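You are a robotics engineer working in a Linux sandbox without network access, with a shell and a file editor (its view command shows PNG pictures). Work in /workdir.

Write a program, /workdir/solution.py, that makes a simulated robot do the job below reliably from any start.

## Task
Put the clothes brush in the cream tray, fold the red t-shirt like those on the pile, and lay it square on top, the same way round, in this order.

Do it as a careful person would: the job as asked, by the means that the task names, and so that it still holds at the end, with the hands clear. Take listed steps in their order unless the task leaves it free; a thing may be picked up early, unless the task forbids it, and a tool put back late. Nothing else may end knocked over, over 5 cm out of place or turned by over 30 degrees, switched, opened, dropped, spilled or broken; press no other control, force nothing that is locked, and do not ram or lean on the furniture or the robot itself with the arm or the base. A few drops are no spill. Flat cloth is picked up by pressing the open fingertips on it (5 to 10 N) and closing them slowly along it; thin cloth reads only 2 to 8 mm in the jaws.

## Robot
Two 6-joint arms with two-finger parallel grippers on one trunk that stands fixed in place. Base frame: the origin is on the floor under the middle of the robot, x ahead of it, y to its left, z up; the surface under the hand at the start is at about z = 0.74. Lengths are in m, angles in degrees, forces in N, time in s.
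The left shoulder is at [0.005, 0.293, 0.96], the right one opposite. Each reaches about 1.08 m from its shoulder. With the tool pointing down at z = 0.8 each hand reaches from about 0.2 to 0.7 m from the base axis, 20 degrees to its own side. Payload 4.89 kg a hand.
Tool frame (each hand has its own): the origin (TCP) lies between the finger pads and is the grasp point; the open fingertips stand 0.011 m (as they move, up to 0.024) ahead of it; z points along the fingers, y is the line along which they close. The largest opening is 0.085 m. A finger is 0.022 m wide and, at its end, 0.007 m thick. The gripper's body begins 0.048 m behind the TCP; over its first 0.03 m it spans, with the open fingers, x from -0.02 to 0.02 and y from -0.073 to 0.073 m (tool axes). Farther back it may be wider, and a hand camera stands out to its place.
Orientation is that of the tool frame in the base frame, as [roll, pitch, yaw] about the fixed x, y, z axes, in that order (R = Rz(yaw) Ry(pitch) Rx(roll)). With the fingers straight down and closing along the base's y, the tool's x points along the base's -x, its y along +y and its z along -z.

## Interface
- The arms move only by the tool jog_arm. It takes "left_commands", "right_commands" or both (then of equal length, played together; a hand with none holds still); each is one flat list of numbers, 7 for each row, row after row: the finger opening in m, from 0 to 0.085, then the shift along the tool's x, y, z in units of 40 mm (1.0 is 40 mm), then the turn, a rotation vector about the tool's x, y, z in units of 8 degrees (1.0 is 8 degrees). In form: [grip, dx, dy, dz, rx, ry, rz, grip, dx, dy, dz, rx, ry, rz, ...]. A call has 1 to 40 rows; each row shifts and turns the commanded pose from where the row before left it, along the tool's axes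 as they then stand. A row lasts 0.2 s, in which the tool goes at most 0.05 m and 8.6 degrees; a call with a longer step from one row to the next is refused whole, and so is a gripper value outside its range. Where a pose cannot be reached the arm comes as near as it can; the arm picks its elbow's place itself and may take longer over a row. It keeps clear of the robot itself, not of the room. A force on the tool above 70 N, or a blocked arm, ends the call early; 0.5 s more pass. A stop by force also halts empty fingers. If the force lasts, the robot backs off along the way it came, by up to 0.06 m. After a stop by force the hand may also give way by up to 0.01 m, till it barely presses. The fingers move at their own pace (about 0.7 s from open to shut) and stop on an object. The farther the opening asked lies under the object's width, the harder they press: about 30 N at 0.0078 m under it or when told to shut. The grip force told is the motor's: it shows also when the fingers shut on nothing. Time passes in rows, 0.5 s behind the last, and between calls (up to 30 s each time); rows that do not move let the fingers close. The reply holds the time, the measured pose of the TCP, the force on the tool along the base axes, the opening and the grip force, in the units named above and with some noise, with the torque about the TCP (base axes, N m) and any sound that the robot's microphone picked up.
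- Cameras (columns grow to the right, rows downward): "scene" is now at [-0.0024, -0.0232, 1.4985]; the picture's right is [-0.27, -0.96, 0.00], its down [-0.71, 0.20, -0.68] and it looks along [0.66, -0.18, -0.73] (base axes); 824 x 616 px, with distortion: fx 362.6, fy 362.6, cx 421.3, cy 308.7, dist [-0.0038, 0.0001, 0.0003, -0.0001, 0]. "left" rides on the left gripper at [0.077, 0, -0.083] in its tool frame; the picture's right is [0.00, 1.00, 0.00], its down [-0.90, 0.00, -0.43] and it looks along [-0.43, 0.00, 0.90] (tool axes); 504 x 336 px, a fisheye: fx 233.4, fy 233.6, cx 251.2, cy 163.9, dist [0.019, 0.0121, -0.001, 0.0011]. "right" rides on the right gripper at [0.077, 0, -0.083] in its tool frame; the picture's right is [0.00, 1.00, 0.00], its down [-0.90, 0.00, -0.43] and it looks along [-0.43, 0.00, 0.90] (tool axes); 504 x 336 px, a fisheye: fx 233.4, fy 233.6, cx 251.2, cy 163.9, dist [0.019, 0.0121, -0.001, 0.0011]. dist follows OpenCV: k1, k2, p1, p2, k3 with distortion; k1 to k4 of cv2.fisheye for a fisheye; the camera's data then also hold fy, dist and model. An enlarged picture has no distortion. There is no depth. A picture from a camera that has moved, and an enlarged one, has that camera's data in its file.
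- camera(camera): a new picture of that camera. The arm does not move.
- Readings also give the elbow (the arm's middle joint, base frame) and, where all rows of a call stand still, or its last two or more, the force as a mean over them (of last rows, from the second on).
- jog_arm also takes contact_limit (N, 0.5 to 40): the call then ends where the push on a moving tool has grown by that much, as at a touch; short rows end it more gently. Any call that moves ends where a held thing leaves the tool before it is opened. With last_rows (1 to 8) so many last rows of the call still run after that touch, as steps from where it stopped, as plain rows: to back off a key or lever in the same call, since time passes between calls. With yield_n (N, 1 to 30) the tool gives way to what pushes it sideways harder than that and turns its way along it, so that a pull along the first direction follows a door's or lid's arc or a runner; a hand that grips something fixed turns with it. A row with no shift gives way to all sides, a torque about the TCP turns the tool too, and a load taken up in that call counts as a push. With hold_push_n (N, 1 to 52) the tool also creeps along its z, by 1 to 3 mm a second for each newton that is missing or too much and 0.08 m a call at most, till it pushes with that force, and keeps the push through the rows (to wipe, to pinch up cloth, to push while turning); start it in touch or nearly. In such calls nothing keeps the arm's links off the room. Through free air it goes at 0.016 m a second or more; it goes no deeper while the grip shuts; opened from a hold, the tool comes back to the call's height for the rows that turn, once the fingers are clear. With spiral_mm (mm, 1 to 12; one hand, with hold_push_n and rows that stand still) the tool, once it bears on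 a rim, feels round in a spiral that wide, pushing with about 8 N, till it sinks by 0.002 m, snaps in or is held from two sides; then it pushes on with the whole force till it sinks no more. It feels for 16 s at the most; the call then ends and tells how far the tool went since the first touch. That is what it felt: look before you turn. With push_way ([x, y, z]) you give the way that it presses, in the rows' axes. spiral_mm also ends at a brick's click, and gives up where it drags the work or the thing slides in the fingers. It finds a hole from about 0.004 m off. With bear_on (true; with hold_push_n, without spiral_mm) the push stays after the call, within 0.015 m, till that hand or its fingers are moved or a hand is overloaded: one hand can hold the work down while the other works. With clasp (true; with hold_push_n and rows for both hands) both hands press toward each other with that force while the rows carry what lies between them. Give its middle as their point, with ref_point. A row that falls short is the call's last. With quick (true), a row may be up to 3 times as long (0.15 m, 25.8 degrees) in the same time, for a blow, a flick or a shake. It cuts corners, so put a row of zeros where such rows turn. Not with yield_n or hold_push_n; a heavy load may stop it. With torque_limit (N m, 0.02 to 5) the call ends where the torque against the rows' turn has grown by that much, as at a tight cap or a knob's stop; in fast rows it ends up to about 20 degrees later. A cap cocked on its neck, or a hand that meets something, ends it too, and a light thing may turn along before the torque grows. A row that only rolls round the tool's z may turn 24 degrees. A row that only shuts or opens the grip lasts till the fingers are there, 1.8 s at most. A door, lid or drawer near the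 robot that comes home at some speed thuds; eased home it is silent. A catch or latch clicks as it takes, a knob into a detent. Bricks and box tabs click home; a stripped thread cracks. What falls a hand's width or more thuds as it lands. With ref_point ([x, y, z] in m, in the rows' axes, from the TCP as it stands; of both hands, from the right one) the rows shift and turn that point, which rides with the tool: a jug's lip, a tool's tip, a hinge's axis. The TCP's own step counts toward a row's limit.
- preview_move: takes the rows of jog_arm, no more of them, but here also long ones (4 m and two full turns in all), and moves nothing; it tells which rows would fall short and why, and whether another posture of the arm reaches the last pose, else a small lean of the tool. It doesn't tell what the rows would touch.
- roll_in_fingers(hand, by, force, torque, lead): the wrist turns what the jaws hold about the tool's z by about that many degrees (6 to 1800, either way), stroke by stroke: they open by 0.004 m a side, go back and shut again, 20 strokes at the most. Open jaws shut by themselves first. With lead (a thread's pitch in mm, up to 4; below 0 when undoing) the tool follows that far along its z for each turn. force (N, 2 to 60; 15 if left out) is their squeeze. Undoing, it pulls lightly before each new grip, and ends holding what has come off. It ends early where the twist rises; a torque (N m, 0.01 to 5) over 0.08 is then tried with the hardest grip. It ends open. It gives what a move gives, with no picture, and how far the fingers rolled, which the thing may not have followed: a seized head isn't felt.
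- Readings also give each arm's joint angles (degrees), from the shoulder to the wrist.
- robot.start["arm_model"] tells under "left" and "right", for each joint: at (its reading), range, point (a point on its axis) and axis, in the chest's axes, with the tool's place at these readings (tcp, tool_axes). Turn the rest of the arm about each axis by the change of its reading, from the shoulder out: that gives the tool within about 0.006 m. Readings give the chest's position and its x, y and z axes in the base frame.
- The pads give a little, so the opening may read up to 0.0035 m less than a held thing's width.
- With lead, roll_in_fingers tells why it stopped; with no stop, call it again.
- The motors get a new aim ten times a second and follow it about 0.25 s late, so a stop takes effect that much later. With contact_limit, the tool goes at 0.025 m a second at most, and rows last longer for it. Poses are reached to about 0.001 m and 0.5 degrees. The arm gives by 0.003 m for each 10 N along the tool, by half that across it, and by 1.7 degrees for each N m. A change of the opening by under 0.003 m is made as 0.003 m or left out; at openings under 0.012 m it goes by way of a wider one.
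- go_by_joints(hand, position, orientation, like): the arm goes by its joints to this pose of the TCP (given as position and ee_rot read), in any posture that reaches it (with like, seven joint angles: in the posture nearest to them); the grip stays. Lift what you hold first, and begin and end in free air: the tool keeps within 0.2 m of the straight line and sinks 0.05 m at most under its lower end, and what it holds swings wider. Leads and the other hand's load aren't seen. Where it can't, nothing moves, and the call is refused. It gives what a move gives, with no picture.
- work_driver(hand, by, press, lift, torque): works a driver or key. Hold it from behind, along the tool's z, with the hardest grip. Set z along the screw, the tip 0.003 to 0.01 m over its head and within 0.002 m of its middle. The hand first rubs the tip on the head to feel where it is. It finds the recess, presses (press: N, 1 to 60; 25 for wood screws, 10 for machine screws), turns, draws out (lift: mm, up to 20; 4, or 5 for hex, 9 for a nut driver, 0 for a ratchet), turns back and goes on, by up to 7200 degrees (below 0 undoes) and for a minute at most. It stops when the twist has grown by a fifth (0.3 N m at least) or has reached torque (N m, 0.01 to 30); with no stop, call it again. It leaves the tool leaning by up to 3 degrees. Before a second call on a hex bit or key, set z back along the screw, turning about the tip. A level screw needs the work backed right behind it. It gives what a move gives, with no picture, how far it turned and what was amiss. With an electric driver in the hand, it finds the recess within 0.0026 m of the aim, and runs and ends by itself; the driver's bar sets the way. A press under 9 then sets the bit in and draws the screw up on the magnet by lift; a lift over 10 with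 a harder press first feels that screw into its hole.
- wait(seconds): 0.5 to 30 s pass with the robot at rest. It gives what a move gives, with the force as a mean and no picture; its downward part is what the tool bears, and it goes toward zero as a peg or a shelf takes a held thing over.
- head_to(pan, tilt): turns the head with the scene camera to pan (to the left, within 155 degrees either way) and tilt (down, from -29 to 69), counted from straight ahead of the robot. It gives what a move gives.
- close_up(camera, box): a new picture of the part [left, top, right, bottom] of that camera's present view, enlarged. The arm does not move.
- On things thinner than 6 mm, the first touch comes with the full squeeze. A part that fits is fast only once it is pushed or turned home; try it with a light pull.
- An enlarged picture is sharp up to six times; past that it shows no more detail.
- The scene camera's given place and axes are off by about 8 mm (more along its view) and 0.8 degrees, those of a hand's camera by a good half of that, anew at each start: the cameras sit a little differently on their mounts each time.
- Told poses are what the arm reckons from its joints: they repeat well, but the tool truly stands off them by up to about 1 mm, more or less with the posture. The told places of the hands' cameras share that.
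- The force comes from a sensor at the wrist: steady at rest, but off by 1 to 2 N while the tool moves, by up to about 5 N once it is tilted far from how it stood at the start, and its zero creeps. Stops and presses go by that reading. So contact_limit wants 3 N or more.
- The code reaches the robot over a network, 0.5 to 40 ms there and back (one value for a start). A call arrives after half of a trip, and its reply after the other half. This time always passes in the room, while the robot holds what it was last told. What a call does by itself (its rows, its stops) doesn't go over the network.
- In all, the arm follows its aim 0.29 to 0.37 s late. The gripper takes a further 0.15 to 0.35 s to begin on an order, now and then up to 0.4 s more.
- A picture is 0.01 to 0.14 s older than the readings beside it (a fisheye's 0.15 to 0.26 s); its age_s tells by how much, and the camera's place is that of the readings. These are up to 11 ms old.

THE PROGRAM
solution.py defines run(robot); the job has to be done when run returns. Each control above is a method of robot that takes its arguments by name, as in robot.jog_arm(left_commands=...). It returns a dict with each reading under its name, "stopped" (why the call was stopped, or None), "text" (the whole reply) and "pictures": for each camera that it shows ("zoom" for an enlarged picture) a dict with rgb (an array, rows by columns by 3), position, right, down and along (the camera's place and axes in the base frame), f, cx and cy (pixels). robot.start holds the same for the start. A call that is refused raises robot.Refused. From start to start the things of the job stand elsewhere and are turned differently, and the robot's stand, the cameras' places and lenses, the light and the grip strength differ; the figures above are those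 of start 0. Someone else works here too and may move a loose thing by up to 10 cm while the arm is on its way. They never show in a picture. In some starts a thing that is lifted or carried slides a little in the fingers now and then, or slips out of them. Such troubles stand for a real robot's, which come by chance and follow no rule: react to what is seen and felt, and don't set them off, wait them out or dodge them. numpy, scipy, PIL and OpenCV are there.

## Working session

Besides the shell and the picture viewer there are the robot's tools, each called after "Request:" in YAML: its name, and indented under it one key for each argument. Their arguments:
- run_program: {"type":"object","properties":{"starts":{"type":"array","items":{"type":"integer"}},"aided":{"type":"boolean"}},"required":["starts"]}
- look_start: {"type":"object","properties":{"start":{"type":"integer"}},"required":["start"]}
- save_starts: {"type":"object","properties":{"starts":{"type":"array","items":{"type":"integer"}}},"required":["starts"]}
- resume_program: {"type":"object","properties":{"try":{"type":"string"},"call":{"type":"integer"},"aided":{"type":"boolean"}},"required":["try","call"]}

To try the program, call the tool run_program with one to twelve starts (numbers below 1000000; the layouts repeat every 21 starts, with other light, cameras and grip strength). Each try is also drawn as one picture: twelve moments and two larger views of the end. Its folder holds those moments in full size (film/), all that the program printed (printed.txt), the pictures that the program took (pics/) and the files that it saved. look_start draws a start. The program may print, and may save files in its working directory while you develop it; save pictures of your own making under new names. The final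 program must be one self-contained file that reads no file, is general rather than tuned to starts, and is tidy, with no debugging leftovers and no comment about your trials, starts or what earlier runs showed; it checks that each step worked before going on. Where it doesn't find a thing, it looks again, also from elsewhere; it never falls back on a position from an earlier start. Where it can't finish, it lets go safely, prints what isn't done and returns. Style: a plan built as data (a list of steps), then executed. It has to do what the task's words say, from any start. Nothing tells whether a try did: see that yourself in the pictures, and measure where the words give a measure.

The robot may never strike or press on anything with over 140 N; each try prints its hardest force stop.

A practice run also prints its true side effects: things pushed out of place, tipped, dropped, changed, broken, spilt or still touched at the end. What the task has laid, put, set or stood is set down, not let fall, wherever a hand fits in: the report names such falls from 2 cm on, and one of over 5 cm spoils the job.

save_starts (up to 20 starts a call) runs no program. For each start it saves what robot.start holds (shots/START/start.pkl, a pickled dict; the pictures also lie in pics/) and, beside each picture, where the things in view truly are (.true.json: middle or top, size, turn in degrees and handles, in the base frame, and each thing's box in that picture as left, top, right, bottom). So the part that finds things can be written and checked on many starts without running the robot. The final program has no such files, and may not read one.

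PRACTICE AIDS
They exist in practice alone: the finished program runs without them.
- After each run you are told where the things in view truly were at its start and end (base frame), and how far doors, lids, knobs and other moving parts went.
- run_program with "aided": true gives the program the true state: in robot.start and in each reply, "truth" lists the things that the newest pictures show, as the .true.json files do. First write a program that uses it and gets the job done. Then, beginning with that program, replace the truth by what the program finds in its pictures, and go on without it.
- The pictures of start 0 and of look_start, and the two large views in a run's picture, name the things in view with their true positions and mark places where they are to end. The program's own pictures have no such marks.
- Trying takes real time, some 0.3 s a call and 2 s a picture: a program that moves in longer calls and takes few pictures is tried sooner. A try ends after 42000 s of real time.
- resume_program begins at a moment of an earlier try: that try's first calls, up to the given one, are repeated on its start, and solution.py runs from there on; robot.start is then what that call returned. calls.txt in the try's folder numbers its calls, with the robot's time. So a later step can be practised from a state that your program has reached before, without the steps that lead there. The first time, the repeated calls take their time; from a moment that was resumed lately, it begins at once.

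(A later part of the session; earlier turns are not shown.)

```bash
cd /workdir && cat src/s7_plan.py && cat src/s5_job.py
```

```text
# ---------------------------------------------------------------- the plan

class Step(NamedTuple):
    """What is to be done and how; from which step on to try again after a setback (None: from this one), and how often."""
    aim: str
    do: Callable
    again: Callable = None
    tries: int = 3


PLAN = [
    Step("find the table, the tray and the pile", look_round),
    Step("put the brush in the tray", stow_brush),
    Step("make room beside the pile", make_room),
    Step("open the shirt out", open_out, tries=8),
    Step("lay the shirt flat", lay_flat, again=open_out, tries=6),
    Step("fold the shirt in half", fold_in_half, again=open_out, tries=6),
    Step("get the halved shirt straight and face up", check_halved, again=open_out, tries=6),
    Step("see that the brush is still in the tray", check_brush),
    Step("bring the pile within reach of both hands", draw_pile_near),
    Step("fold the shirt's sides under and lay it on the pile", fold_onto_pile, again=make_room, tries=5),
    Step("pat the folded shirt down", pat_down),
    Step("get the shirt square on the pile", check_fold, again=make_room, tries=4),
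]
TIDYING_UP = [Step("push the pile back to its place", push_pile_back)]

# After so many seconds nothing is tried again.
PATIENCE = 1200


def carry_out(job, steps):
    """Do the steps in their order. If one uses up its tries, let go and give those that are not done."""
    index, setbacks = 0, Counter()
    while index < len(steps):
        step = steps[index]
        print("==", step.do.__name__, job.arms.reply["time"])  # DEV
        try:
            step.do(job)
            index += 1
        except (Setback, job.arms.robot.Refused) as setback:
            print(f"Could not {step.aim}: {setback}.")
            _print("SETBACK", step.do.__name__, setback), tell(job, "failed")  # DEV
            free_hands(job)
            setbacks[step] += 1
            if setbacks.total() >= MOST_SETBACKS:  # DEV
                setbacks[step] = step.tries  # DEV
            if setbacks[step] == step.tries or job.arms.reply["time"] > PATIENCE:
                set_down(job)
                break
            index = [s.do for s in steps].index(step.again or step.do)
    return steps[index:]


def run(robot):
    job = Job(robot)
    not_done = carry_out(job, PLAN) + carry_out(job, TIDYING_UP)
    if not_done:
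        print("Not done:", "; ".join(step.aim for step in not_done) + ".")
    else:
        print("The brush is in the tray, and the shirt lies folded on the pile.")


# ---------------------------------------------------------------- what the steps share

# The pile's height, and the frame of the lettering on it, without the shirt that is to be folded.
BARE_PILE = PILE[2], Frame(np.array([-0.035, 0.0]), 0.0)


class Job:
    """The robot, and what it has seen of the table and the things on it."""

    def __init__(self, robot):
        self.arms = Arms(robot)
        self.eyes = Eyes(robot, self.arms)
        self.table = self.tray = self.pile = self.pile_home = None
        self.pile_top, self.chest = BARE_PILE
        self.grip_places = cycle([0.0, 0.03, -0.03])
        # What was last measured on the shirt.
        self.shirt = self.sleeves = self.half_widths = self.length = self.left_outline = None
        # With which hand, and near which place, it is best taken up again.
        self.handle = None

    def views(self, near):
        """Pictures for a search: round a place, of the whole table, of each part of it, and from the hands."""
        if near is not None:
            yield self.eyes.clear_view(above(Frame(near, self.table.yaw).box((0.55, 0.55)), 0.02)), near
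        for ahead, left, size in ((-0.1, 0, (0.6, 1.3)), (0, 0.4, (0.8, 0.7)), (0, -0.4, (0.8, 0.7)), (0, 0, (0.8, 0.7))):
            yield self.eyes.clear_view(above(self.table.moved(ahead, left).box(size), 0.02)), None
        for hand in HANDS:
            self.arms.move({hand: Pose(self.table.at(-0.05, 0.25 * SIDE[hand], 0.4), self.table.yaw, UPRIGHT, 0.085)})
            yield self.eyes.from_hand(hand), None

    def seek(self, name, finder, near=None, **details):
        for picture, place in self.views(near):
            found = finder(picture, self.table, place, **details)
            if found is not None:
                return found
        raise Setback(f"the {name} is nowhere to be seen")

    def see_pile(self):
        self.pile = self.arms.things[PILE] = self.seek("pile", find_pile, self.pile and self.pile.origin, top=self.pile_top, chest=self.chest)

    def see_tray(self, others=()):
        self.tray = self.arms.things[TRAY] = self.seek("tray", find_tray, self.tray and self.tray.origin, others=others)

    def see_table(self, picture):
        """Find the table in this picture, else by looking about. Gives the picture that shows it."""
        for picture in chain([picture], (self.eyes.turn_to(above(0.7 * unit(pan), 0.0)) for pan in (0, -35, 35, -70, 70))):
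            table = find_table(picture)
            if table is not None:
                self.table = table
                self.arms.walls = [(table.world([TABLE[0] / 2 - 0.01, 0]), -table.ahead), (table.world([0, -TABLE[1] / 2 - 0.03]), table.left)]
                return picture
        raise Setback("the table is nowhere to be seen")

    def shirt_in(self, picture, middle, half=0.6):
        return Silhouette(picture, middle, picture.cover([block(self.pile, PILE, 0.018)]), half=half, table=self.table)

    def see_shirt(self):
        """The shirt's silhouette, wherever it lies beside the pile."""
        def finder(picture, table, near):
            shirt = self.shirt_in(picture, table.origin, 0.85)
            return shirt if shirt.area > 0.015 else None

        return self.seek("red t-shirt", finder)

    def view_shirt(self, frame, size, hands=HANDS):
        """A clear picture of this part of the table, and the shirt's silhouette in it."""
        picture = self.eyes.clear_view(above(frame.box(size), 0.0), hands)
        return picture, self.shirt_in(picture, frame.origin, max(size) * 0.7)

    def pinch(self, spots, **details):
        """Pinch the cloth at these spots, or as near them as the bare table lies under it."""
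        def on_bare_table(xy):
            rim = self.tray.nearest(xy, TRAY)
            if norm(xy - rim) < 0.01:
                raise Setback("the cloth lies too near the tray to be pinched")
            return self.table.nearest(rim + (xy - rim) * max(0.035 / norm(xy - rim), 1), np.subtract(TABLE, 0.036))

        pinch(self.arms, {h: (on_bare_table(xy), heading) for h, (xy, heading) in spots.items()}, **details)

    def room_at(self, xy, shirt):
        """The distance from each place to the nearest thing or edge of the table."""
        return np.min([-shirt.depth(xy), self.pile.beyond(xy, PILE), self.tray.beyond(xy, TRAY), -self.table.beyond(xy, TABLE)], 0)

    def places(self, cell):
        ahead, left = np.meshgrid(*(np.arange(-size / 2, size / 2, cell) for size in TABLE))
        return self.table.world(np.stack([ahead.ravel(), left.ravel()], 1))

    def best_site(self, outline, stops, heading, turn, later_pile=None, later_pinches=()):
        """The frame in which a cloth of this outline lies clear, and each (hand, ahead, left, height) is in reach.

        To keep off the pile's later place, the cloth may rest on the tray, but not where it will be pinched.
        """
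        xy, outline, best = self.places(0.015), subdivided(np.asarray(outline, float), 0.04), (np.inf, None)
        patch = Patch(self.table.origin, 1.6, 0.005)
        costs = (3000 * np.clip(0.03 - self.tray.moved(0, 0.5).beyond(patch.xy, (TRAY[0], TRAY[1] + 1)), 0, 0.022 if later_pile else 1),
                 1500 * np.maximum(0.03 - self.pile.moved(0, -0.5).beyond(patch.xy, (PILE[0], PILE[1] + 1)), 0),
                 np.interp(PILE[1] / 2 - (later_pile or self.pile).local(patch.xy)[..., 1], [0, 0.22, 1.22], [0, 22, 1000]),
                 np.interp(self.table.beyond(patch.xy, TABLE), [-0.03, 0.015, 1], [0, 70, 1e4]))
        for yaw in heading + np.arange(-turn, turn + 1, 5):
            turned = Frame(np.zeros(2), yaw)
            cells = tuple(((xy[:, None] + turned.world(outline) - patch.corner) / patch.cell).round().astype(int).T)
            cost = 0.3 * abs(yaw - heading) + sum(c[cells].max(0) for c in costs)
            for place in (xy + turned.world(spot) for spot in later_pinches):
                cost += 5000 * np.maximum(0.06 - np.minimum(later_pile.beyond(place, PILE), self.tray.beyond(place, TRAY)), 0)
            for hand, ahead, left, height in stops:
                place = xy + turned.world([ahead, left])
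                reach = norm(above(place, height) - ARM_BASE[hand])
                cost += 60 * np.maximum(reach - 0.8, 0) + 1500 * np.maximum(reach - 1.01, 0) + 1e4 * np.maximum(reach - 1.05, 0)
                cost += 300 * np.maximum(0.52 - norm(place), 0) + 600 * np.maximum(0.36 - norm(place - ARM_BASE[hand][:2]), 0)
                if left and height > 0.45:
                    # Drawn back with the hanging cloth, a hand has to keep clear of the other arm.
                    own, other = (xy + turned.world([-0.1, side]) - ARM_BASE[OTHER[hand]][:2] for side in (left, -left))
                    cost += 1e4 * np.maximum(0.2 - norm(own - np.linspace(0 * other, other, 12)).min(0), 0)
            if cost.min() < best[0]:
                best = (cost.min(), Frame(xy[np.argmin(cost)], yaw))
        print("   site %.0f" % best[0], best[1])  # DEV
        return best[1]


# ---------------------------------------------------------------- looking round

def showing_options(job, hand, shirt, distance, used):
    """Poses that show a fingertip to the scene camera against the bare table, about so far from the robot."""
    eye, backdrop = job.eyes.wide.position, job.places(0.05)
    backdrop = above(backdrop[job.room_at(backdrop, shirt) > 0.09], 0.0)
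    low, high = (backdrop + (eye - backdrop) * height / (eye[2] - TABLE_Z) for height in (0.08, 0.2))
    pos = np.vstack([low[job.room_at(low[:, :2], shirt) > 0.09], high])
    sight = angle_of(pos - eye)
    steepness = np.degrees(np.arctan2(eye[2] - pos[:, 2], norm((pos - eye)[:, :2])))
    tilt = -np.clip(steepness - 35, 0, 30)[:, None] * unit(sight)
    yaw = bearing(hand, pos) + wrap(sight + 90 - bearing(hand, pos), 180)
    postures = arm_posture(hand, pos, yaw, tilt)[1]
    hidden = [share_hidden(eye, p[None] - 0.02 * UP, balls[None], slice(-14))[0] for p, balls in zip(pos, postures)]
    cost = 150 * abs(norm(pos[:, :2]) - distance) + abs(sight - job.table.yaw - SIDE[hand] * 25) + 300 * np.array(hidden)
    return Options(pos, yaw, tilt, cost + 200 * (pos[:, 2] - TABLE_Z) + sum(300 * np.maximum(0.25 - norm(pos - p), 0) for p in used))


def fit_mount(sightings):
    """The camera's turn and shift that best explain where the fingertips showed; a sighting at odds with the rest is left out."""
    def misfit(mount):
        seen = [(Picture(data, mount).pixels(end) - pixel) / data["f"] / 0.0015 for data, end, pixel in sightings]
        return np.concatenate([*seen, mount / [0.012, 0.012, 0.012, 0.008, 0.008, 0.012]])

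    fit = least_squares(misfit, np.zeros(6))
    if fit.cost < 12:
        return fit.cost, fit.x, sightings
    fewer = (fit_mount(sightings[:k] + sightings[k + 1:]) for k in range(len(sightings)))
    return min(fewer, key=lambda result: result[0] - 12 * len(result[2]))


def calibrate(job, shirt):
    """Find how the scene camera sits on its mount, by looking at the fingertips in several places."""
    arms, eyes, sightings = job.arms, job.eyes, []
    for distance in (0.5, 0.95, 0.7, 0.85):
        used = [end for _, end, _ in sightings]
        poses = arms.choose({h: showing_options(job, h, shirt, distance, used) for h in HANDS}, {h: Pose(grip=0.0) for h in HANDS})
        high = {h: pose.raised_to(0.24) for h, pose in poses.items()}
        arms.move(high, poses)
        for hand in HANDS:
            pose = arms.measured(hand)
            picture = eyes.close_up(pose.pos + 0.09 * np.vstack([np.eye(3), -np.eye(3)]) - 0.03 * UP)
            end, pixel = find_fingertip(picture, pose)
            if pixel is not None:
                sightings.append((picture.data, end, pixel))
        arms.move(high)
        mount, sightings = fit_mount(sightings)[1:]
        if len(sightings) >= 4:
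            break
    eyes.mount = mount
    print("mount", eyes.mount.round(4).tolist(), len(sightings))  # DEV


def look_round(job):
    eyes = job.eyes
    first = job.see_table(eyes.wide)
    eyes.turn_to(job.table.at(-0.05, 0.05, 0.1))
    job.see_tray()
    job.see_pile()
    calibrate(job, job.see_shirt())
    job.see_table(Picture(first.data, eyes.mount, first.arm_balls))
    job.see_tray()
    job.see_pile()


# ---------------------------------------------------------------- the brush

def brush_in(job, picture, near):
    """The brush's frame and the height of its top: on the pile, else in the tray or on the table."""
    for top in (PILE[2] + BRUSH[2], BRUSH[2]):
        brush = find_brush(picture, job.table, top, near)
        if brush is not None and (top == BRUSH[2] or job.pile.beyond(brush.origin, PILE) < 0):
            return brush, top + 0.004 * (job.tray.beyond(brush.origin, TRAY) < 0)
    return None


def carrying_poses(arms, hand, source, target):
    """The cheapest way to hold the brush at both (frame, top): its cost, and the two poses."""
    flip, turn, lean = (a.ravel() for a in np.meshgrid([-180.0, 0, 180], [-180.0, 0, 180], np.arange(-40.0, 41, 5)))
    first = source[0].yaw + flip
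    second = first + wrap(target[0].yaw - first, 180) + turn
    cost, poses = 0.5 * abs(lean) + 0.2 * abs(second - first) + 0.05 * abs(first - bearing(hand, source[0].origin)), []
    for (frame, top), yaw in ((source, first), (target, second)):
        poses.append(Pose(above(frame.origin, top - 0.002), yaw, lean[:, None] * unit(yaw)))
        cost = cost + arm_posture(hand, poses[-1].pos + 0.04 * UP, *poses[-1][1:3])[0] + arms.room_cost(arm_posture(hand, *poses[-1][:3])[1])
    k = np.argmin(cost)
    return cost[k], [Pose(p.pos, p.yaw[k], p.tilt[k]) for p in poses]


def lies_on_shirt(job, brush, shirt):
    """Whether the fingers would meet loose cloth beside the brush."""
    return shirt.depth(brush.world([(0, 0.035), (0, -0.035)])).max() > -0.012 and job.pile.beyond(brush.origin, PILE) > 0


def way_round(job, hand, start, goal, shirt):
    """Places from the start to the goal that keep off the shirt and the table's edges, as far as the hand reaches."""
    shares, offsets = np.linspace(0, 1, 2 + int(norm(goal - start) / 0.04)), np.arange(-0.3, 0.31, 0.03)
    bulges = np.array([np.interp(shares, [0, 0.25, 0.75, 1], [0, a, b, 0]) for a in offsets for b in offsets])
    ways = start + shares[:, None] * (goal - start) + bulges[..., None] * job.table.ahead
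    cost = 0.02 * abs(bulges) + np.clip(shirt.depth(ways) + 0.09, 0, 0.09) + 3 * np.maximum(job.table.beyond(ways, TABLE) + 0.1, 0)
    return ways[np.argmin((cost + 5 * np.maximum(norm(ways - ARM_BASE[hand][:2]) - 0.9, 0)).sum(1))]


def grip_brush(job, hand, source, target, shirt):
    """Look at the brush from close by, and shut the fingers on it."""
    arms, eyes, (brush, top) = job.arms, job.eyes, source
    on_shirt = lies_on_shirt(job, brush, shirt)
    take = carrying_poses(arms, hand, source, target)[1][0]
    view = take.shifted(-(0.2 if on_shirt else 0.09) * take.along / -take.along[2])._replace(grip=0.08)
    arms.go({hand: view.raised_to(0.24)}, {hand: view})
    picture = eyes.from_hand(hand)
    seen = find_brush(picture, job.table, top, brush.origin)
    if seen is None:
        return
    if on_shirt:
        eyes_at = np.array([eyes.wide.position, picture.position])
        rays = above([brush.origin, seen.origin], top) - eyes_at
        point = eyes_at[1] + rays[1] * np.linalg.lstsq(rays.T * [1, -1], eyes_at[1] - eyes_at[0], rcond=None)[0][1]
        # A high grip, at another place each time, leaves the cloth behind.
        seen, top = Frame(point[:2], seen.yaw).moved(next(job.grip_places), 0), float(np.clip(point[2] - TABLE_Z, top, 0.18)) + 0.009
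    take = carrying_poses(arms, hand, (seen, top), target)[1][0]._replace(grip=0.06 if on_shirt else 0.08)
    if abs(job.tray.beyond(seen.world([(0, s) for s in np.linspace(-0.05, 0.05, 21)]), TRAY)).min() < 0.008:
        take = take.raised_to(TRAY[2] + 0.002 + finger_reach(BRUSH[1]))
    print("grip", hand, seen, "top %.3f" % top, take.pos, on_shirt)  # DEV
    arms.go({hand: take.shifted(0.04 * UP)})
    if not arms.move({hand: take, "exact": True}, contact_limit=10):
        arms.move({hand: arms.aim[hand].shifted(0.004 * UP), "exact": True})
    arms.move({hand: Pose(grip=0.02), "exact": True})


def carry_brush(job, hand, source, target, shirt):
    """Take the brush from one (frame, top) to the other. Gives up, with an empty hand, if it loses it."""
    arms, eyes, in_tray = job.arms, job.eyes, target[0] is job.tray
    grip_brush(job, hand, source, target, shirt)
    take = arms.aim[hand]
    turns = wrap(target[0].yaw - take.yaw, 180) + np.array([-180.0, 0, 180])
    options = Options(above(np.tile(target[0].origin, (3, 1)), target[1]), take.yaw + turns,
                      norm(take.tilt) * unit(angle_of(take.tilt) + turns), 0.2 * abs(turns))
    put = arms.choose({hand: options}, arms.aim)[hand]

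    def holding():
        return 0.025 < arms.opening(hand) < 0.06

    def travel(goal):
        start = arms.aim[hand]
        xy = way_round(job, hand, start.pos[:2], goal.pos[:2], shirt)
        way = [start.towards(goal, share) for share in np.linspace(0, 1, len(xy))]
        heights = np.max([np.interp(-shirt.depth(xy), [-0.03, 0.08], [0.22, 0.077]), np.interp(job.pile.beyond(xy, PILE), [0.07, 0.12], [0.1, 0.077])], 0)
        return arms.move(*({hand: pose._replace(pos=above(p, z))} for pose, p, z in zip(way, xy, heights))) and holding()

    arrived = holding() and travel(put)
    for _ in range(3):
        if not (arrived and in_tray and tray_has_moved(eyes.close_up(block(job.tray, TRAY, 0.14)), job.table, job.tray, arms.aim[hand])):
            break
        arrived = travel(put.shifted(np.append(0.22 * SIDE[hand] * job.table.left, 0)))
        job.tray = find_tray(eyes.close_up(block(job.tray, TRAY, 0.14)), job.table, job.tray.origin) or job.tray
        turn = wrap(job.tray.yaw - put.yaw, 180)
        put = Pose(above(job.tray.origin, target[1]), put.yaw + turn, norm(put.tilt) * unit(angle_of(put.tilt) + turn))
        arrived = arrived and travel(put)
    if arrived:
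        arms.move({hand: put.shifted(0.03 * UP), "exact": True}, step=0.025)
    if holding():
        arms.move({hand: Pose(above(arms.aim[hand].pos, 0.02)), "exact": True}, step=0.005, contact_limit=3)
    print("brush", hand, arms.opening(hand), arms.aim[hand], str(arms.reply["stopped"])[:60])  # DEV
    arms.move({hand: Pose(grip=0.056), "exact": True}, {hand: Pose(arms.aim[hand].pos + 0.06 * UP), "exact": True})


def stow_brush(job):
    """Bring the brush to the tray; by way of the bare table if it lies on the shirt or neither hand reaches both."""
    near = job.pile.origin
    for _ in range(9):
        brush, top = job.seek("brush", lambda picture, table, place: brush_in(job, picture, place), near)
        job.see_tray([block(brush, BRUSH, 0.003)])
        if job.tray.beyond(brush.box(BRUSH), TRAY).max() < -0.002:
            return
        shirt = job.see_shirt()
        source, target = (brush, top), (job.tray, BRUSH[2] + 0.004)
        costs = {h: carrying_poses(job.arms, h, source, target)[0] for h in HANDS}
        on_shirt = lies_on_shirt(job, brush, shirt)
        if min(costs.values()) > 80 or on_shirt:
            xy = job.places(0.02)
            reach = np.max([norm(xy - ARM_BASE[h][:2]) for h in HANDS], 0)
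            detour = norm(xy - (brush if on_shirt else job.tray).origin)
            spot = xy[np.argmin(np.maximum(reach, 0.8) + 0.05 * detour + 5 * np.maximum(0.1 - job.room_at(xy, shirt), 0))]
            target = (Frame(spot, angle_of(spot * [1, 0.5])), BRUSH[2])
            costs = {h: carrying_poses(job.arms, h, source, target)[0] for h in HANDS}
        carry_brush(job, min(costs, key=costs.get), source, target, shirt)
        near = target[0].origin
    raise Setback("the brush does not come to lie in the tray")


def check_brush(job):
    brush = find_brush(job.eyes.clear_view(block(job.tray, TRAY, 0.14)), job.table, BRUSH[2], job.tray.origin)
    if brush is not None and job.tray.beyond(brush.origin, TRAY) > 0:
        stow_brush(job)


# ---------------------------------------------------------------- the pile

def slide_pile(job, place, too_left, too_right):
    """Push the pile sideways with the open fingers till it stands at this place, or no farther off it than so."""
    arms = job.arms
    for _ in range(4):
        job.see_pile()
        pile = job.pile
        log_pile(job)  # DEV
        drift, way = pile.local(place.origin)
        if -too_left < way < too_right:
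            return
        push, goal = np.sign(way) * pile.left, pile.moved(np.clip(drift, -0.3 * abs(way), 0.3 * abs(way)), way)
        course = (goal.origin - pile.origin) / abs(way)
        start, end = pile.origin - course * (PILE[1] / 2 + 0.04), goal.origin - course * (PILE[1] / 2 + 0.005)
        yaw, lean, cant = (a.ravel() for a in np.meshgrid(pile.yaw + np.array([-90.0, 90]), np.arange(0.0, 41, 5), np.arange(-12.0, 33, 4)))
        opening = np.minimum(0.07, 0.025 / np.sin(np.radians(abs(cant) + 1e-6)))
        tilt = lean[:, None] * push + cant[:, None] * pile.ahead
        poses, cost = [touching(Pose(None, yaw, tilt), xy, 0.005, opening) for xy in (start, end)], {}
        del arms.things[PILE]
        for hand in HANDS:
            postures = [arm_posture(hand, *pose[:3]) for pose in poses]
            cost[hand] = abs(lean - 30) + 3 * abs(cant) + 0.05 * abs(yaw - arms.aim[hand].yaw) + sum(s + arms.room_cost(b) for s, b in postures)
        hand = min(cost, key=lambda h: cost[h].min())
        k = np.argmin(cost[hand])
        start, end = (Pose(pose.pos[k], yaw[k], tilt[k], opening[k]) for pose in poses)
        print("push", hand, "%.3f %.3f" % (way, drift), cant[k], lean[k], "cost %.0f" % cost[hand][k])  # DEV
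        arms.move({hand: start.raised_to(0.2)}, {hand: start.shifted(0.04 * UP)}, {hand: start, "exact": True, "step": 0.02},
                  {hand: end, "exact": True, "step": 0.02})
        clear = arms.aim[hand].shifted(np.append(-0.025 * push, 0.004))
        arms.move({hand: clear, "exact": True}, {hand: clear.raised_to(0.2)})
        job.pile = goal
    raise Setback("the pile does not slide to its place")
```

```bash
cd /workdir && cat src/s6_fold.py
```

```text
# ---------------------------------------------------------------- the shirt

HALF_LINE = 0.322
SIDE_LINE = 0.15
SIDE_SPOT = 0.218
PRINT_ON_FOLD = -0.02

# The hands' way, as (ahead, height, lean), for laying the halved shirt down toward the robot.
HALVING_WAY = [(0.46, 0.43, 0), (0.28, 0.28, 10), (0.12, 0.14, 25), (0.02, 0.035, 38)]

# Their way across the pile: out, drawing the shirt's lower side flat over the pile's edge, and back in an arc
# that lays the body on it while the upper side trails under.
WAY_OUT = [(0.38, 0.55, 0), (0.27, 0.41, -10), (-0.02, 0.385, -20), (-0.19, 0.345, -30)]
WAY_BACK = [(-0.12, 0.335, -30), (-0.03, 0.3, -30), (0.05, 0.22, -35), (0.09, 0.12, -45), (0.152, 0.075, -50)]


def laying_way(length):
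    """The hands' way, as (ahead, height) from where the cloth's end is to lie, for laying it out away from the robot."""
    return [(-0.1, length + 0.04), (0.1, length - 0.06), (0.27, length - 0.22), (length, 0.04)]


def both_hands(width, way):
    return [(h, ahead, SIDE[h] * width / 2, height) for h in HANDS for ahead, height, *_ in way]


def free_hands(job):
    """After a setback: one hand keeps the shirt if it has it, and what else is held is let go."""
    arms = job.arms
    keeping = [h for h in HANDS if h in arms.holding and has_cloth(arms, h)][:1]
    let_go(arms, [h for h in HANDS if h not in keeping], 0.06)
    for hand in HANDS:
        if not arms.move({hand: arms.aim[hand].shifted(0.03 * UP * (hand not in keeping)).raised_to(0.25)}):
            arms.unwind(hand)


def set_down(job):
    """Lower the shirt, if a hand holds it, onto the free part of the table."""
    arms = job.arms
    for hand in list(arms.holding):
        site = job.best_site(0.15 * unit(np.arange(0, 360, 45)), [(h, 0, 0, 0.7) for h in HANDS], 0, 0)
        high = Pose(site.at(0, 0, 0.75), bearing(hand, site.origin), UPRIGHT)
        arms.move({hand: arms.aim[hand].raised_to(0.5)}, {hand: high}, {hand: high._replace(pos=site.at(0, 0, 0.06))})
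        let_go(arms, [hand], 0.06)
        job.pile_top, job.chest = BARE_PILE


def make_room(job):
    """Push the pile away from the tray if the shirt would not fit between them."""
    if job.pile_home is None:
        job.see_pile()
        job.pile_home = job.pile
    set_down(job)
    pile, tray = (job.table.local(corners)[:, 1] for corners in (job.pile_home.box(PILE), job.tray.box(TRAY)))
    gap, spare = tray.min() - pile.max(), pile.min() + TABLE[1] / 2 - 0.12
    way = min(0.72 - gap, spare) if gap < 0.67 else 0
    far_out = norm(job.pile_home.world([0, -PILE[1] / 2 - way]) - ARM_BASE["right"][:2]) > 0.88
    slide_pile(job, job.pile_home.moved(-0.3 * way * far_out, -way), 0.03, 0.05)


def take_up(job):
    """Get hold of the shirt: on the pile, by the top of its heap, or by its edge if it lies spread out."""
    arms, eye = job.arms, job.eyes.wide.position
    if job.pile_top > PILE[2]:
        job.pile_top, job.chest = BARE_PILE
        job.pinch({"right": (job.pile.world([-0.04, -0.1]), job.pile.yaw)}, thickness=PILE[2] + 0.005)
        return
    for height in (0.11, 0.07, None):
        shirt = job.see_shirt()
        middle = shirt.points.mean(0)
        if height is None or shirt.area > 0.1:
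            break
        middle += (eye[:2] - middle) * 0.028 / (eye[2] - TABLE_Z)
        grab = Pose(above(middle, height), bearing("right", middle), UPRIGHT, 0.06)
        arms.go({"right": grab.raised_to(0.22)}, {"right": grab}, {"right": Pose(grip=0.0), "exact": True})
        arms.move({"right": arms.aim["right"].raised_to(0.3)})
        print("grab", height, "area %.3f" % shirt.area, arms.opening("right"), arms.reply["time"])  # DEV
        if has_cloth(arms, "right"):
            arms.holding.add("right")
            return
    hand, place = job.handle or ("right", middle - 0.3 * job.table.left)
    job.handle = None
    job.pinch({hand: inside_edge(job.view_shirt(Frame(middle, job.table.yaw), (0.8, 0.9))[1], place, 0.03)})


def watching_options(job, hand, xy):
    """Poses from which this hand's camera looks level at the space over a place, and past the pile."""
    turn, distance, lean = (a.ravel() for a in np.meshgrid(np.arange(20.0, 151, 10), [0.28, 0.36], [60.0, 70]))
    yaw = job.table.yaw - SIDE[hand] * turn
    before_pile = np.maximum(35 - abs(wrap(yaw - angle_of(job.pile.origin - xy))), 0)
    return Options(above(xy - distance[:, None] * unit(yaw), 0.22), yaw, lean[:, None] * unit(yaw), 0.2 * turn + 3 * before_pile - 100 * distance - 0.3 * lean)


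def measure_hang(job, hand):
    """How far the shirt hangs down from this hand: roughly as the head sees it, then as the other hand does."""
    arms, other, pile = job.arms, OTHER[hand], block(job.pile, PILE, 0.018)
    top = arms.aim[hand]
    rough = hang_length(job.eyes.look(), top.pos, pile) or 0.5
    top = top._replace(pos=above(top.pos, min(rough + 0.15, 0.85)))
    watch = arms.choose({other: watching_options(job, other, top.pos[:2])}, {hand: top, other: Pose(grip=0.085)})
    print("rough %.3f" % rough, "effort %.0f" % arms.effort(other, watch[other]), watch)  # DEV
    if arms.effort(other, watch[other]) > 150 or not arms.move({other: arms.aim[other].raised_to(0.22)}, {hand: top, **watch}):
        return min(rough, 0.78)
    return min(hang_length(job.eyes.from_hand(other), arms.aim[hand].pos, pile) or rough, 0.81)


def catch_lowest_end(job, hand):
    """Let the shirt hang from this hand, trail its lowest end on the table and pinch that with the other."""
    arms, other = job.arms, OTHER[hand]
    site = job.best_site([(-0.07, 0.1), (0.26, 0.1), (0.26, -0.1), (-0.07, -0.1)],
                         [(hand, 0, 0, 0.76), (hand, 0.31, 0, 0.58), (other, 0, 0, 0)], job.table.yaw + SIDE[hand] * 60, 40)

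    def over(ahead, height):
        place = site.at(ahead, 0, height)
        return Pose(place - shortfall(hand, place), bearing(hand, site.origin), UPRIGHT)

    carry(arms, {hand: arms.aim[hand].towards(over(-0.06, 0.85), 0.3).raised_to(0.5)}, {hand: over(-0.06, 0.85)})
    shake(arms, bearing(hand, site.origin) + 90)
    length = measure_hang(job, hand)
    carry(arms, {hand: over(-0.06, length + 0.04)}, {hand: over(0.31, max(length - 0.17, 0.15)), "step": 0.04})
    tell(job, "hang %.3f" % length)  # DEV
    shirt = job.view_shirt(site.moved(0.03, 0), (0.36, 0.4), [other])[1]
    job.pinch({other: find_tip(shirt, site.world([0.4, 0]), site.local(shirt.points)[:, 0] < 0.17)})
    return length


def hand_over(arms, hand):
    """This hand lets go, once the other has lifted its end."""
    giver, taker = arms.aim[hand], arms.aim[OTHER[hand]]
    apart = np.append(unit(angle_of(taker.pos - giver.pos)), 0)
    carry(arms, {hand: Pose(above(giver.pos, 0.4), tilt=UPRIGHT), OTHER[hand]: Pose(above(giver.pos + 0.33 * apart, 0.42), tilt=UPRIGHT)})
    let_go(arms, [hand], 0.07)


def lay_out(job, hold, site, length):
    """Lay the hanging cloth on the site, as far out as the hands reach, and let go. Gives the line at which it ends."""
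    way = laying_way(length)
    end = length
    while max(norm(site.at(end, SIDE[h] * hold.width / 2, 0.04) - ARM_BASE[h]) for h in HANDS) > (1.04 if end > 0.51 else REACH) and end > 0.3:
        end -= 0.01
    hold.lay(site, way[:-1] + [(end, min(0.05 + 0.5 * (length - end), 0.1)), (end, 0.04)], 0.045, 0.04)
    return site.moved(end, 0)


def open_out(job):
    """Pass the shirt from hand to hand by its lowest end till they hold opposite corners, and lay it out so."""
    arms = job.arms
    if not arms.holding:
        take_up(job)
    (hand,) = arms.holding
    for long_enough, single_end in ((np.inf, 0.0), (0.722, 0.006), (0.722, 0.006), (0.0, np.inf)):
        length = catch_lowest_end(job, hand)
        if length > long_enough and arms.opening(OTHER[hand]) < single_end:
            break
        hand_over(arms, hand)
        hand = OTHER[hand]
    site = job.best_site([(0.46, 0.39), (0.2, 0.33), (0, 0.15), (0, -0.15), (0.2, -0.28), (0.46, -0.39)],
                         both_hands(0.74, laying_way(0.46)[::3]), 0, 60)
    hold = Hold(arms)
    hold.straighten_hands()
    hold.width = min(length - 0.1, 0.6)
    carry(arms, hold.at(site, -0.05, 0.54))
    hold.tauten(0.85, 3)
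    hold.width -= 0.07
    carry(arms, hold.at(site, 0.01, 0.64))
    shake(arms, site.yaw)
    carry(arms, hold.at(site, -0.05, 0.54))
    hold.tauten(0.85, 3)
    width = hold.width = hold.width - 0.012
    tell(job, "diag hold")  # DEV
    line = lay_out(job, hold, site, 0.46)
    shirt = job.view_shirt(site.moved(0.24, 0), (0.66, 0.95))[1]
    tell(job, "diag laid")  # DEV
    doubled = match_doubled(shirt, line, width)
    job.handle = doubled.hem_hand, line.world([0, 0.5 * SIDE[doubled.hem_hand]])
    job.sleeves = find_sleeves(shirt, line, width, doubled)
    print("sleeves", job.sleeves)  # DEV


def lay_flat(job):
    """Hang the shirt by its sleeves and lay it flat, face up and with the hem toward the robot."""
    arms, length = job.arms, SLEEVE_SPOTS[0, 0] - 0.01
    site = job.best_site(np.clip(SHIRT, [0, -0.31], [0.56, 0.31]),
                         both_hands(0.5, [laying_way(length)[1], (0.49, 0.05)]) + both_hands(2 * SIDE_SPOT, [(HALF_LINE + 0.1, 0)]), 0, 60)
    job.pinch(job.sleeves, thickness=0.0015)
    hold = Hold(arms)
    lift = hold.at(hold.frame, 0, 0.2)
    hold.straighten_hands()
    hold.width = min(hold.width, 0.46)
    carry(arms, lift, hold.at(site, 0.1, 0.55), hold.at(site, -0.1, length + 0.07))
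    hold.tauten(0.75, 3)
    tell(job, "sleeve hold")  # DEV
    lay_out(job, hold, site, length)
    job.handle = "right", site.world([0.34, -0.3])
    shirt = job.view_shirt(site.moved(0.3, 0), (0.8, 0.8))[1]
    tell(job, "flat laid")  # DEV
    stations = np.linspace(0.05, HALF_LINE, 6)
    job.shirt, sides = square_up(shirt, site, stations)
    # A sleeve may lie beside the body, so each side is followed up from the hem.
    job.half_widths = {h: min(side[-1], np.polyval(siegelslopes(side, stations), HALF_LINE) + 0.005) for h, side in zip(HANDS, sides)}
    if not 0.42 < sum(job.half_widths.values()) < 0.52:
        raise Setback("the shirt does not lie flat")


def folding_place(job):
    """The nearest place for the pile at which both hands reach across it."""
    def cost(pile):
        stops = {h: np.array([pile.at(-0.02 - 0.135 * SIDE[h], left, height) for left, height, _ in WAY_OUT[1:] + WAY_BACK]) for h in HANDS}
        too_far = max(norm(stops[h] - ARM_BASE[h]).max() for h in HANDS) - 1.06
        by_shoulder = 0.24 - stops["left"][:, 0].min()
        overhang = job.table.beyond(pile.box(PILE), TABLE).max()
        return abs(job.pile_home.local(pile.origin)) @ [0.2, 1] + np.maximum([too_far, by_shoulder, overhang], 0) @ [5, 3, 3]

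    return min((job.pile_home.moved(slant * way, way) for way in np.arange(0, 0.55, 0.01) for slant in (0, -0.1, -0.22)), key=cost)


def fold_in_half(job):
    """Lift the shirt by both sides at half its length, and lay it down with the chest on top."""
    arms, flat = job.arms, job.shirt
    site = job.best_site([(0, 0.24), (0.12, 0.3), (0.3, 0.3), (0.37, 0.08), (0.37, -0.08), (0.3, -0.29), (0.12, -0.29), (0, -0.24)],
                         both_hands(2 * SIDE_SPOT, HALVING_WAY[::3]) + [("left", 0.03, 0.143, 0), ("right", 0.33, 0.143, 0)],
                         job.table.yaw / 2, 20 + abs(job.table.yaw) // 5 * 5, folding_place(job), [(0.025, SIDE_LINE), (0.29, SIDE_LINE)])
    job.pinch({h: (flat.world([HALF_LINE, SIDE[h] * (job.half_widths[h] - 0.022)]), flat.yaw - 90 * SIDE[h]) for h in HANDS}, thickness=0.0007, firmness=3)
    hold = Hold(arms)
    hold.width += 0.025
    carry(arms, hold.at(hold.frame, 0, 0.15), hold.at(site, *HALVING_WAY[0]), step=0.04)
    hold.tauten(hold.width + 0.05, 5)
    tell(job, "half hold w %.3f T %.1f" % (hold.width, hold.tension()))  # DEV
    hold.lay(site, HALVING_WAY[1:], 0.028, 0.03)
    job.shirt, job.handle = site, ("right", site.world([0.06, -0.3]))


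def check_halved(job):
    """Measure the halved shirt: its middle line by the print, and its length from the fold to the collar."""
    picture, shirt = job.view_shirt(job.shirt.moved(0.18, 0), (0.55, 0.75))
    frame = square_up(shirt, job.shirt, [0.025, 0.04, 0.055])[0]
    letters = frame.local(find_letters(picture, shirt))
    print("print", len(letters), len(letters) and np.percentile(letters, [1, 50, 99], axis=0).T.tolist())  # DEV
    if len(letters) < 100:
        # Taken up by its other side, the shirt comes to lie the other way up.
        job.handle = "right", frame.world([0.06, 0.3])
        raise Setback("the shirt's print is not on top")
    job.shirt = frame = frame.moved(0, np.percentile(letters[:, 1], [2, 98]).mean())
    across = np.linspace(-0.15, 0.15, 13)
    lengths = shirt.extent(frame.world([(0, s) for s in across]), frame.ahead) + np.interp(abs(across), [0, 0.05, 0.075, 0.1, 0.15], [0.019, 0.013, 0.002, 0.02, 0.04])
    job.length = np.median(lengths)
    outline = frame.local(shirt.patch.xy[abs(shirt.depths) < 0.0012])
    job.left_outline = outline[(outline[:, 1] > 0.12) & ((outline[:, 1] < 0.19) | (outline[:, 0] < 0.06))]
    print("length %.3f" % job.length, lengths - job.length), tell(job, "halved", frame)  # DEV
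    if abs(job.length - PILE[0]) > 0.022 or np.ptp(lengths) > 0.04:
        raise Setback("the halved shirt is askew, or not as long as those on the pile")


def draw_pile_near(job):
    slide_pile(job, folding_place(job), 0.05, 0.012)


def fold_onto_pile(job):
    """Lift the halved shirt along its left fold line, and lay it on the pile so that both sides come to lie under it."""
    arms, length = job.arms, job.length
    # The pile may have shoved the shirt along, so its left side is found again first.
    shirt = follow(job.view_shirt(job.shirt.moved(0.18, 0.2), (0.5, 0.55))[1], job.shirt, job.left_outline)
    job.pinch({"left": (shirt.world([0.025, SIDE_LINE]), shirt.yaw),
               "right": (shirt.world([min(length - 0.065, 0.65 - length), SIDE_LINE]), shirt.yaw + 180)}, thickness=0.0035, firmness=3)
    hold = Hold(arms)
    site = job.pile.moved(shirt.local(hold.frame.origin)[0] - length / 2 + 0.008, 0, 90)
    carry(arms, hold.at(hold.frame, 0, 0.1))
    hold.tauten(hold.width + 0.03, 5)
    out = [hold.at(site.moved(0, -0.014), *stop) for stop in WAY_OUT]
    carry(arms, hold.at(hold.frame, -0.09, 0.3), hold.at(hold.frame, -0.1, 0.48), out[0], step=0.04)
    tell(job, "side hold w %.3f T %.1f" % (hold.width, hold.tension()), job.pile)  # DEV
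    carry(arms, *out[1:], step=0.035)
    tell(job, "turn", job.pile)  # DEV
    job.pile_top, job.chest = PILE[2] + 0.022, None
    hold.lay(site, WAY_BACK, 0.03, 0.025)


def pat_down(job):
    """Press the folded shirt's corners lightly, so that they lie flat."""
    arms, pile = job.arms, job.pile
    job.eyes.step_aside(block(pile, PILE), HANDS)
    for xy in pile.world([(-0.155, -0.11), (-0.155, 0.11), (0.1, 0.11), (0.1, -0.11)]):
        pose = arms.choose({"right": pinch_options("right", xy, pile.yaw, 3)}, arms.aim)["right"]
        high, low, pressed = (touching(pose, xy, PILE[2] + height, 0.03) for height in (0.1, 0.05, 0.0))
        arms.go({"right": high}, {"right": low, "exact": True})
        arms.move({"right": pressed, "exact": True}, step=0.005, contact_limit=3)
        arms.move({"right": high, "exact": True}, step=0.03)


def check_fold(job):
    """The print has to show square in the middle of the pile, the top has to be smooth, and no cloth may hang beside it."""
    pile, top = job.pile, job.pile_top
    picture = job.eyes.clear_view(block(pile, PILE, 0.1))
    chest = pile.moved(PRINT_ON_FOLD, 0)
    lettering = find_print(picture, chest, top)
    if lettering is None:
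        raise Setback("the shirt's print does not show on top")
    job.chest = Frame(pile.local(lettering.origin), lettering.yaw - pile.yaw)
    shirt = Silhouette(picture, pile.origin, height=top, half=0.35)
    beside = picture.red & ~picture.cover([block(pile, (*PILE[:2], top), 0.027)])
    overhang = (shirt.mask & (picture.sample(beside, above(shirt.patch.xy, top)) > 0.5)).sum() * shirt.patch.cell ** 2
    print("check", pile.local(lettering.origin), "turn %.1f overhang %.5f pleats %.6f" % (lettering.yaw - pile.yaw, overhang, pleated_area(picture, Frame(lettering.origin, pile.yaw), top)))  # DEV
    if overhang > 0.0005 or abs(chest.local(lettering.origin)).max() > 0.025 or abs(lettering.yaw - pile.yaw) > 18:
        raise Setback("the shirt does not lie square on the pile")
    if pleated_area(picture, Frame(lettering.origin, pile.yaw), top) > 0.00015:
        raise Setback("the folded shirt is not smooth")


def push_pile_back(job):
    if job.pile_home is not None:
        slide_pile(job, job.pile_home, 0.018, 0.018)
```

```bash
cd /workdir; cat src/s1_cloth.py; ls data/042 data/042/28 | head -40
```

```text
# ---------------------------------------------------------------- handling cloth

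def touching(pose, xy, height, opening):
    """The pose with its fingertips, open so wide, round this place and the lower one at this height over the table."""
    slopes = abs(pose.rotation.as_matrix()[..., 2, :2])
    foot = above(xy, height) + (0.009 * slopes[..., 0] + opening / 2 * slopes[..., 1])[..., None] * UP
    return pose._replace(pos=foot - finger_reach(opening)[..., None] * pose.along, grip=opening)


def pinch_options(hand, xy, pleat, firmness):
    """Poses with both fingertips level; firmness is how much the pleat's heading matters."""
    yaw, lean = (a.ravel() for a in np.meshgrid(pleat + np.arange(-360.0, 361, 10), np.arange(-40.0, 41, 10)))
    poses = touching(Pose(None, yaw, lean[:, None] * unit(yaw)), xy, 0.004, 0.0)
    cost = firmness * abs(wrap(yaw - pleat, 180)) + 0.7 * abs(lean) + 0.1 * abs(yaw - bearing(hand, xy))
    return Options(poses.pos, yaw, poses.tilt, cost)


def press_and_shut(arms, spots, thickness, firmness):
    """Press the open fingertips on the cloth and shut them slowly."""
    poses = arms.choose({h: pinch_options(h, *spots[h], firmness) for h in spots}, arms.aim)
    height, opening, loose = {h: thickness - 0.002 for h in spots}, 0.05, list(spots)

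    def at(rise, gap, sway=0.0, **more):
        return dict({h: touching(poses[h], spots[h][0] + sway * unit(poses[h].yaw), height[h] + rise, gap * (h in loose)) for h in spots}, **more)

    arms.go(at(0.09, opening), at(0.02, opening, exact=True))
    idle = {h: arms.force(h)[2] for h in spots}
    arms.move(at(0.006, opening, exact=True), at(0, opening, exact=True), pressing=True)
    for _ in range(8):
        missing = {h: 7.5 - arms.force(h)[2] + idle[h] for h in spots}
        if max(map(abs, missing.values())) < 2.3:
            break
        for hand in spots:
            height[hand] -= np.clip(0.00033 * missing[hand], -0.004, 0.003)
        arms.move(at(0, opening, exact=True), pressing=True)
    # The fingers lock where they first meet resistance, so the pleat gets a moment to settle before they shut.
    gaps = [0.0375, 0.025, 0.015, 0.008, 0.008, 0.008, 0, 0, 0, 0]
    for _ in range(3):
        # A row that sways a little keeps its usual length instead of waiting for the fingers.
        shut = arms.move(*(at(0.00007 * k, gap, 0.0012 * (1 - k % 2), exact=True) for k, gap in enumerate(gaps)), pressing=True)
        loose, gaps = [h for h in loose if not shut or arms.squeeze(h) < 9], [0.012] + gaps[-6:]
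        if not loose:
            break
        print("   loose", loose, shut, [(arms.opening(h), arms.squeeze(h)) for h in loose])  # DEV
    print("pinch", {h: (round(poses[h].yaw), round(norm(poses[h].tilt)), "z %.4f" % height[h], round(7.5 - missing[h], 1), arms.opening(h), arms.reply[h + "_grasp_force"]) for h in spots}, arms.reply["time"])  # DEV


def has_cloth(arms, hand):
    return arms.opening(hand) > 0.0012


def pinch(arms, spots, thickness=0.002, firmness=1.0):
    """Pinch the cloth up a little; again, farther in, where a hand comes up empty.

    spots maps hands to a place and the heading into the cloth there, along which the pleat is to run.
    """
    for _ in range(3):
        press_and_shut(arms, spots, thickness, firmness)
        arms.move(dict({h: arms.aim[h].shifted(0.025 * UP) for h in spots}, exact=True))
        print("   lifted", {h: (arms.opening(h), arms.reply[h + "_grasp_force"]) for h in spots})  # DEV
        arms.holding |= {h for h in spots if has_cloth(arms, h)}
        spots = {h: (xy + 0.008 * unit(heading), heading) for h, (xy, heading) in spots.items() if h not in arms.holding}
        if not spots:
            return
    raise Setback("the fingers do not get hold of the cloth")


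def let_go(arms, hands=HANDS, opening=0.03):
    """Open a little and draw the fingers out backwards."""
    back = {h: arms.aim[h].shifted(-0.045 * arms.aim[h].along)._replace(grip=opening) for h in hands}
    arms.move(dict({h: Pose(grip=opening) for h in hands}, exact=True), dict(back, exact=True, step=0.025),
              {h: back[h].shifted(0.05 * UP) for h in hands})
    arms.holding -= set(hands)


def carry(arms, *legs, **options):
    """A move with cloth in the hands that has to get through and keep the cloth."""
    arrived = arms.move(*legs, **options)
    for hand in arms.holding:
        if not has_cloth(arms, hand):
            raise Setback(f"the {hand} hand has lost the shirt")
    if not arrived:
        raise Setback(f"a move with the shirt was cut short ({arms.reply['stopped'] or 'out of reach'})")


def shake(arms, heading):
    """Shake the cloth in the hands up and down, then to and fro along this heading, so that folds which cling fall out."""
    strokes = [way * UP for way in (-0.14, 0) * 4] + [way * np.append(unit(heading), 0) for way in (0.07, 0.07, -0.07, -0.07) * 3 + (0, 0, 0)]
    arms.move(*(dict({h: arms.aim[h].shifted(stroke) for h in arms.holding}, exact=True) for stroke in strokes), step=0.145, quick=True)


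class Hold:
    """Cloth between both hands. Its frame lies midway between them, with the left hand on its left."""

    def __init__(self, arms):
        left, right = (arms.aim[h].pos[:2] for h in HANDS)
        self.arms, self.width = arms, norm(left - right)
        self.frame = Frame((left + right) / 2, wrap(angle_of(left - right) - 90))
        self.yaw = {h: arms.aim[h].yaw - self.frame.yaw for h in HANDS}
        self.tilt = {h: self.frame.local(self.frame.origin + arms.aim[h].tilt) for h in HANDS}

    def straighten_hands(self):
        self.yaw, self.tilt = {h: 0.0 for h in HANDS}, {h: UPRIGHT for h in HANDS}

    def at(self, frame, ahead, height, lean=0.0):
        """The leg that brings the hands level across the frame, or as near as both reach, the fingertips leaning ahead."""
        places = {h: frame.at(ahead, SIDE[h] * self.width / 2, height) for h in HANDS}
        short = sum(shortfall(h, places[h]) + intrusion(h, places[h]) for h in HANDS)
        poses = {h: Pose(places[h] - short, frame.yaw + self.yaw[h], frame.world(self.tilt[h] + [lean, 0]) - frame.origin) for h in HANDS}
        return {h: pose.raised_to(0.073) if self.arms.over_a_thing(pose.pos) and height < 0.073 else pose for h, pose in poses.items()}

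    def tension(self):  # DEV
        across = self.arms.aim["left"].pos - self.arms.aim["right"].pos  # DEV
        return (self.arms.force("right") - self.arms.force("left")) @ across / norm(across) / 2  # DEV
  # DEV
    def lay(self, frame, way, step, opening):
        """Go along a way of (ahead, height, lean), slacken the cloth and let it go."""
        legs = [self.at(frame, *stop) for stop in way]
        self.width *= 0.965
        carry(self.arms, *legs, self.at(frame, *way[-1]), step=step)
        let_go(self.arms, opening=opening)

    def tauten(self, most, force):
        """Draw the hands apart till the cloth between them is taut."""
        arms, across = self.arms, np.append(Hold(self.arms).frame.left, 0)
        arms.move(dict({h: arms.aim[h].shifted(SIDE[h] * (most - self.width) / 2 * across) for h in HANDS}, exact=True), step=0.02, contact_limit=force)
        self.width = Hold(arms).width
        print("taut %.3f" % Hold(arms).width, "T %.1f" % self.tension(), arms.reply["time"])  # DEV
data/042:
0
147
154
168
175
196
21
28
49
7

data/042/28:
calls.txt
log.txt
pics
printed.txt
```

```bash
cd /workdir && ls data/042/28/pics | tail -12; grep -n -A40 "== draw_pile_near" data/042/28/log.txt | cut -c1-230; ls -d runs/* 2>/dev/null | tail -3; ls
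```

```text
196_scene.json
196_scene.png
198_zoom.json
198_zoom.png
200_zoom.json
200_zoom.png
201_scene.json
201_scene.png
206_zoom.json
206_zoom.png
207_scene.json
207_scene.png
86:== draw_pile_near 238.0
87-   box [0.377 0.291] contrast 0.79 Frame(origin=array([ 0.247, -0.854]), yaw=-44.75)
88-   print 1140 [ 0.231 -0.834] [0.025 0.039] -40.5
89-PILES []
90-push right 0.356 -0.020 0.0 25.0 cost 11
91-STOPPED 257.5 stopped in row 4 (right hand): the held thing left the tool; the commanded pose is now the measured one ['stopped in row 4 (right hand): the held thing left the tool; the commanded pose is now the measured one']
92-   box [0.377 0.291] contrast 0.63 Frame(origin=array([ 0.462, -0.615]), yaw=-51.75)
93-   print 1167 [ 0.464 -0.58 ] [0.025 0.039] -43.2
94-PILES []
95-push right 0.012 -0.017 0.0 30.0 cost 1
96-STOPPED 267.2 stopped in row 3 (right hand): the held thing left the tool; the commanded pose is now the measured one ['stopped in row 3 (right hand): the held thing left the tool; the commanded pose is now the measured one']
97-   box [0.377 0.291] contrast 0.58 Frame(origin=array([ 0.482, -0.577]), yaw=-51.25)
98-   print 1188 [ 0.488 -0.542] [0.025 0.039] -46.0
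99-PILES []
100-== fold_onto_pile 271.1
101-   follow [ 0. -0. -0.] 0.0053
102-pinch {'left': (20, 20, 'z 0.0015', 8.0, 0.0071, 13.2), 'right': (20, 0, 'z 0.0015', 6.2, 0.0068, 12.3)} 280.1
103-   lifted {'left': (0.0068, 12.1), 'right': (0.0065, 11.4)}
104-taut 0.291 T 4.5 283.8
105-side hold w 0.291 T 4.2 t 289.2 real 3482 | l [0.691, -0.196, 1.284] y-49 t[29.0, -31.0] F[4.1, -4.2, 1.5] o0.0047 g26.8 | r [0.872, -0.429, 1.286] y-49 t[33.0, 24.0] F[-1.8, 1.8, -0.1] o0.0065 g11.8
106-     truth [[0.131, 0.396, 0.487], [0.104, 0.385, 0.113], [0.072, 0.375, 0.045], [0.059, 0.413, 0.367], [0.198, 0.399, 0.397]] 0.07 1.285 [[-0.153, 0.416], [-0.162, 0.371], [0.192, 0.348], [0.215, 0.399]]
107-turn t 294.5 real 3603 | l [0.274, -0.571, 1.071] y-49 t[-33.0, -75.0] F[5.6, -3.5, 1.0] o0.0043 g26.8 | r [0.461, -0.795, 1.081] y-49 t[-30.0, -28.0] F[-5.0, 5.7, -0.7] o0.0059 g10.8
108-     truth [[0.129, -0.197, 0.276], [0.074, -0.018, 0.046], [0.045, 0.045, 0.048], [0.061, -0.178, 0.156], [0.188, -0.223, 0.191]] 0.22 1.079 [[0.025, 0.06], [-0.188, -0.077], [-0.162, -0.234], [0.214, -0.236]]
109-== pat_down 301.4
110-== top_view 330.6
111-true pile Frame(origin=array([ 0.511, -0.569]), yaw=-48.68361479894037) mine Frame(origin=array([ 0.511, -0.569]), yaw=-48.68361479894037)
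112-end t 333.9 real 4091 | l [0.718, 0.04, 1.019] y-30 t[-0.0, -0.0] F[0.2, -0.3, 0.7] o0.0251 g0.1 | r [0.44, -0.201, 1.14] y30 t[0.0, 0.0] F[-0.9, -0.3, 0.0] o0.0301 g0.2
113-     truth [[0.114, 0.086, 0.048], [0.074, -0.02, 0.044], [0.048, 0.046, 0.043], [0.049, 0.019, 0.044], [0.153, 0.015, 0.041]] 0.31 0.812 [[-0.175, 0.144], [-0.184, -0.146], [0.16, -0.138], [0.167, 0.141]]
114-== check_fold 333.9
115-   print 1017 [ 0.504 -0.561] [0.026 0.039] -49.9
116-check [-0.011 -0.   ] turn -3.9 overhang 0.00009 pleats 0.000000
117-== push_pile_back 335.1
118-   box [0.395 0.309] contrast 0.74 Frame(origin=array([ 0.488, -0.555]), yaw=-43.75)
119-   print 1021 [ 0.504 -0.561] [0.026 0.039] -50.4
120-PILES []
121-push right -0.317 0.044 0.0 30.0 cost 1
122-   box [0.395 0.309] contrast 0.74 Frame(origin=array([ 0.273, -0.768]), yaw=-58.25)
123-   print 1020 [ 0.282 -0.775] [0.026 0.039] -64.4
124-PILES []
125-The brush is in the tray, and the shirt lies folded on the pile.
runs/042_start28
runs/042_start49
runs/042_start7
__pycache__
data
dev
pics
runs
shots
solution.py
src
start0
```

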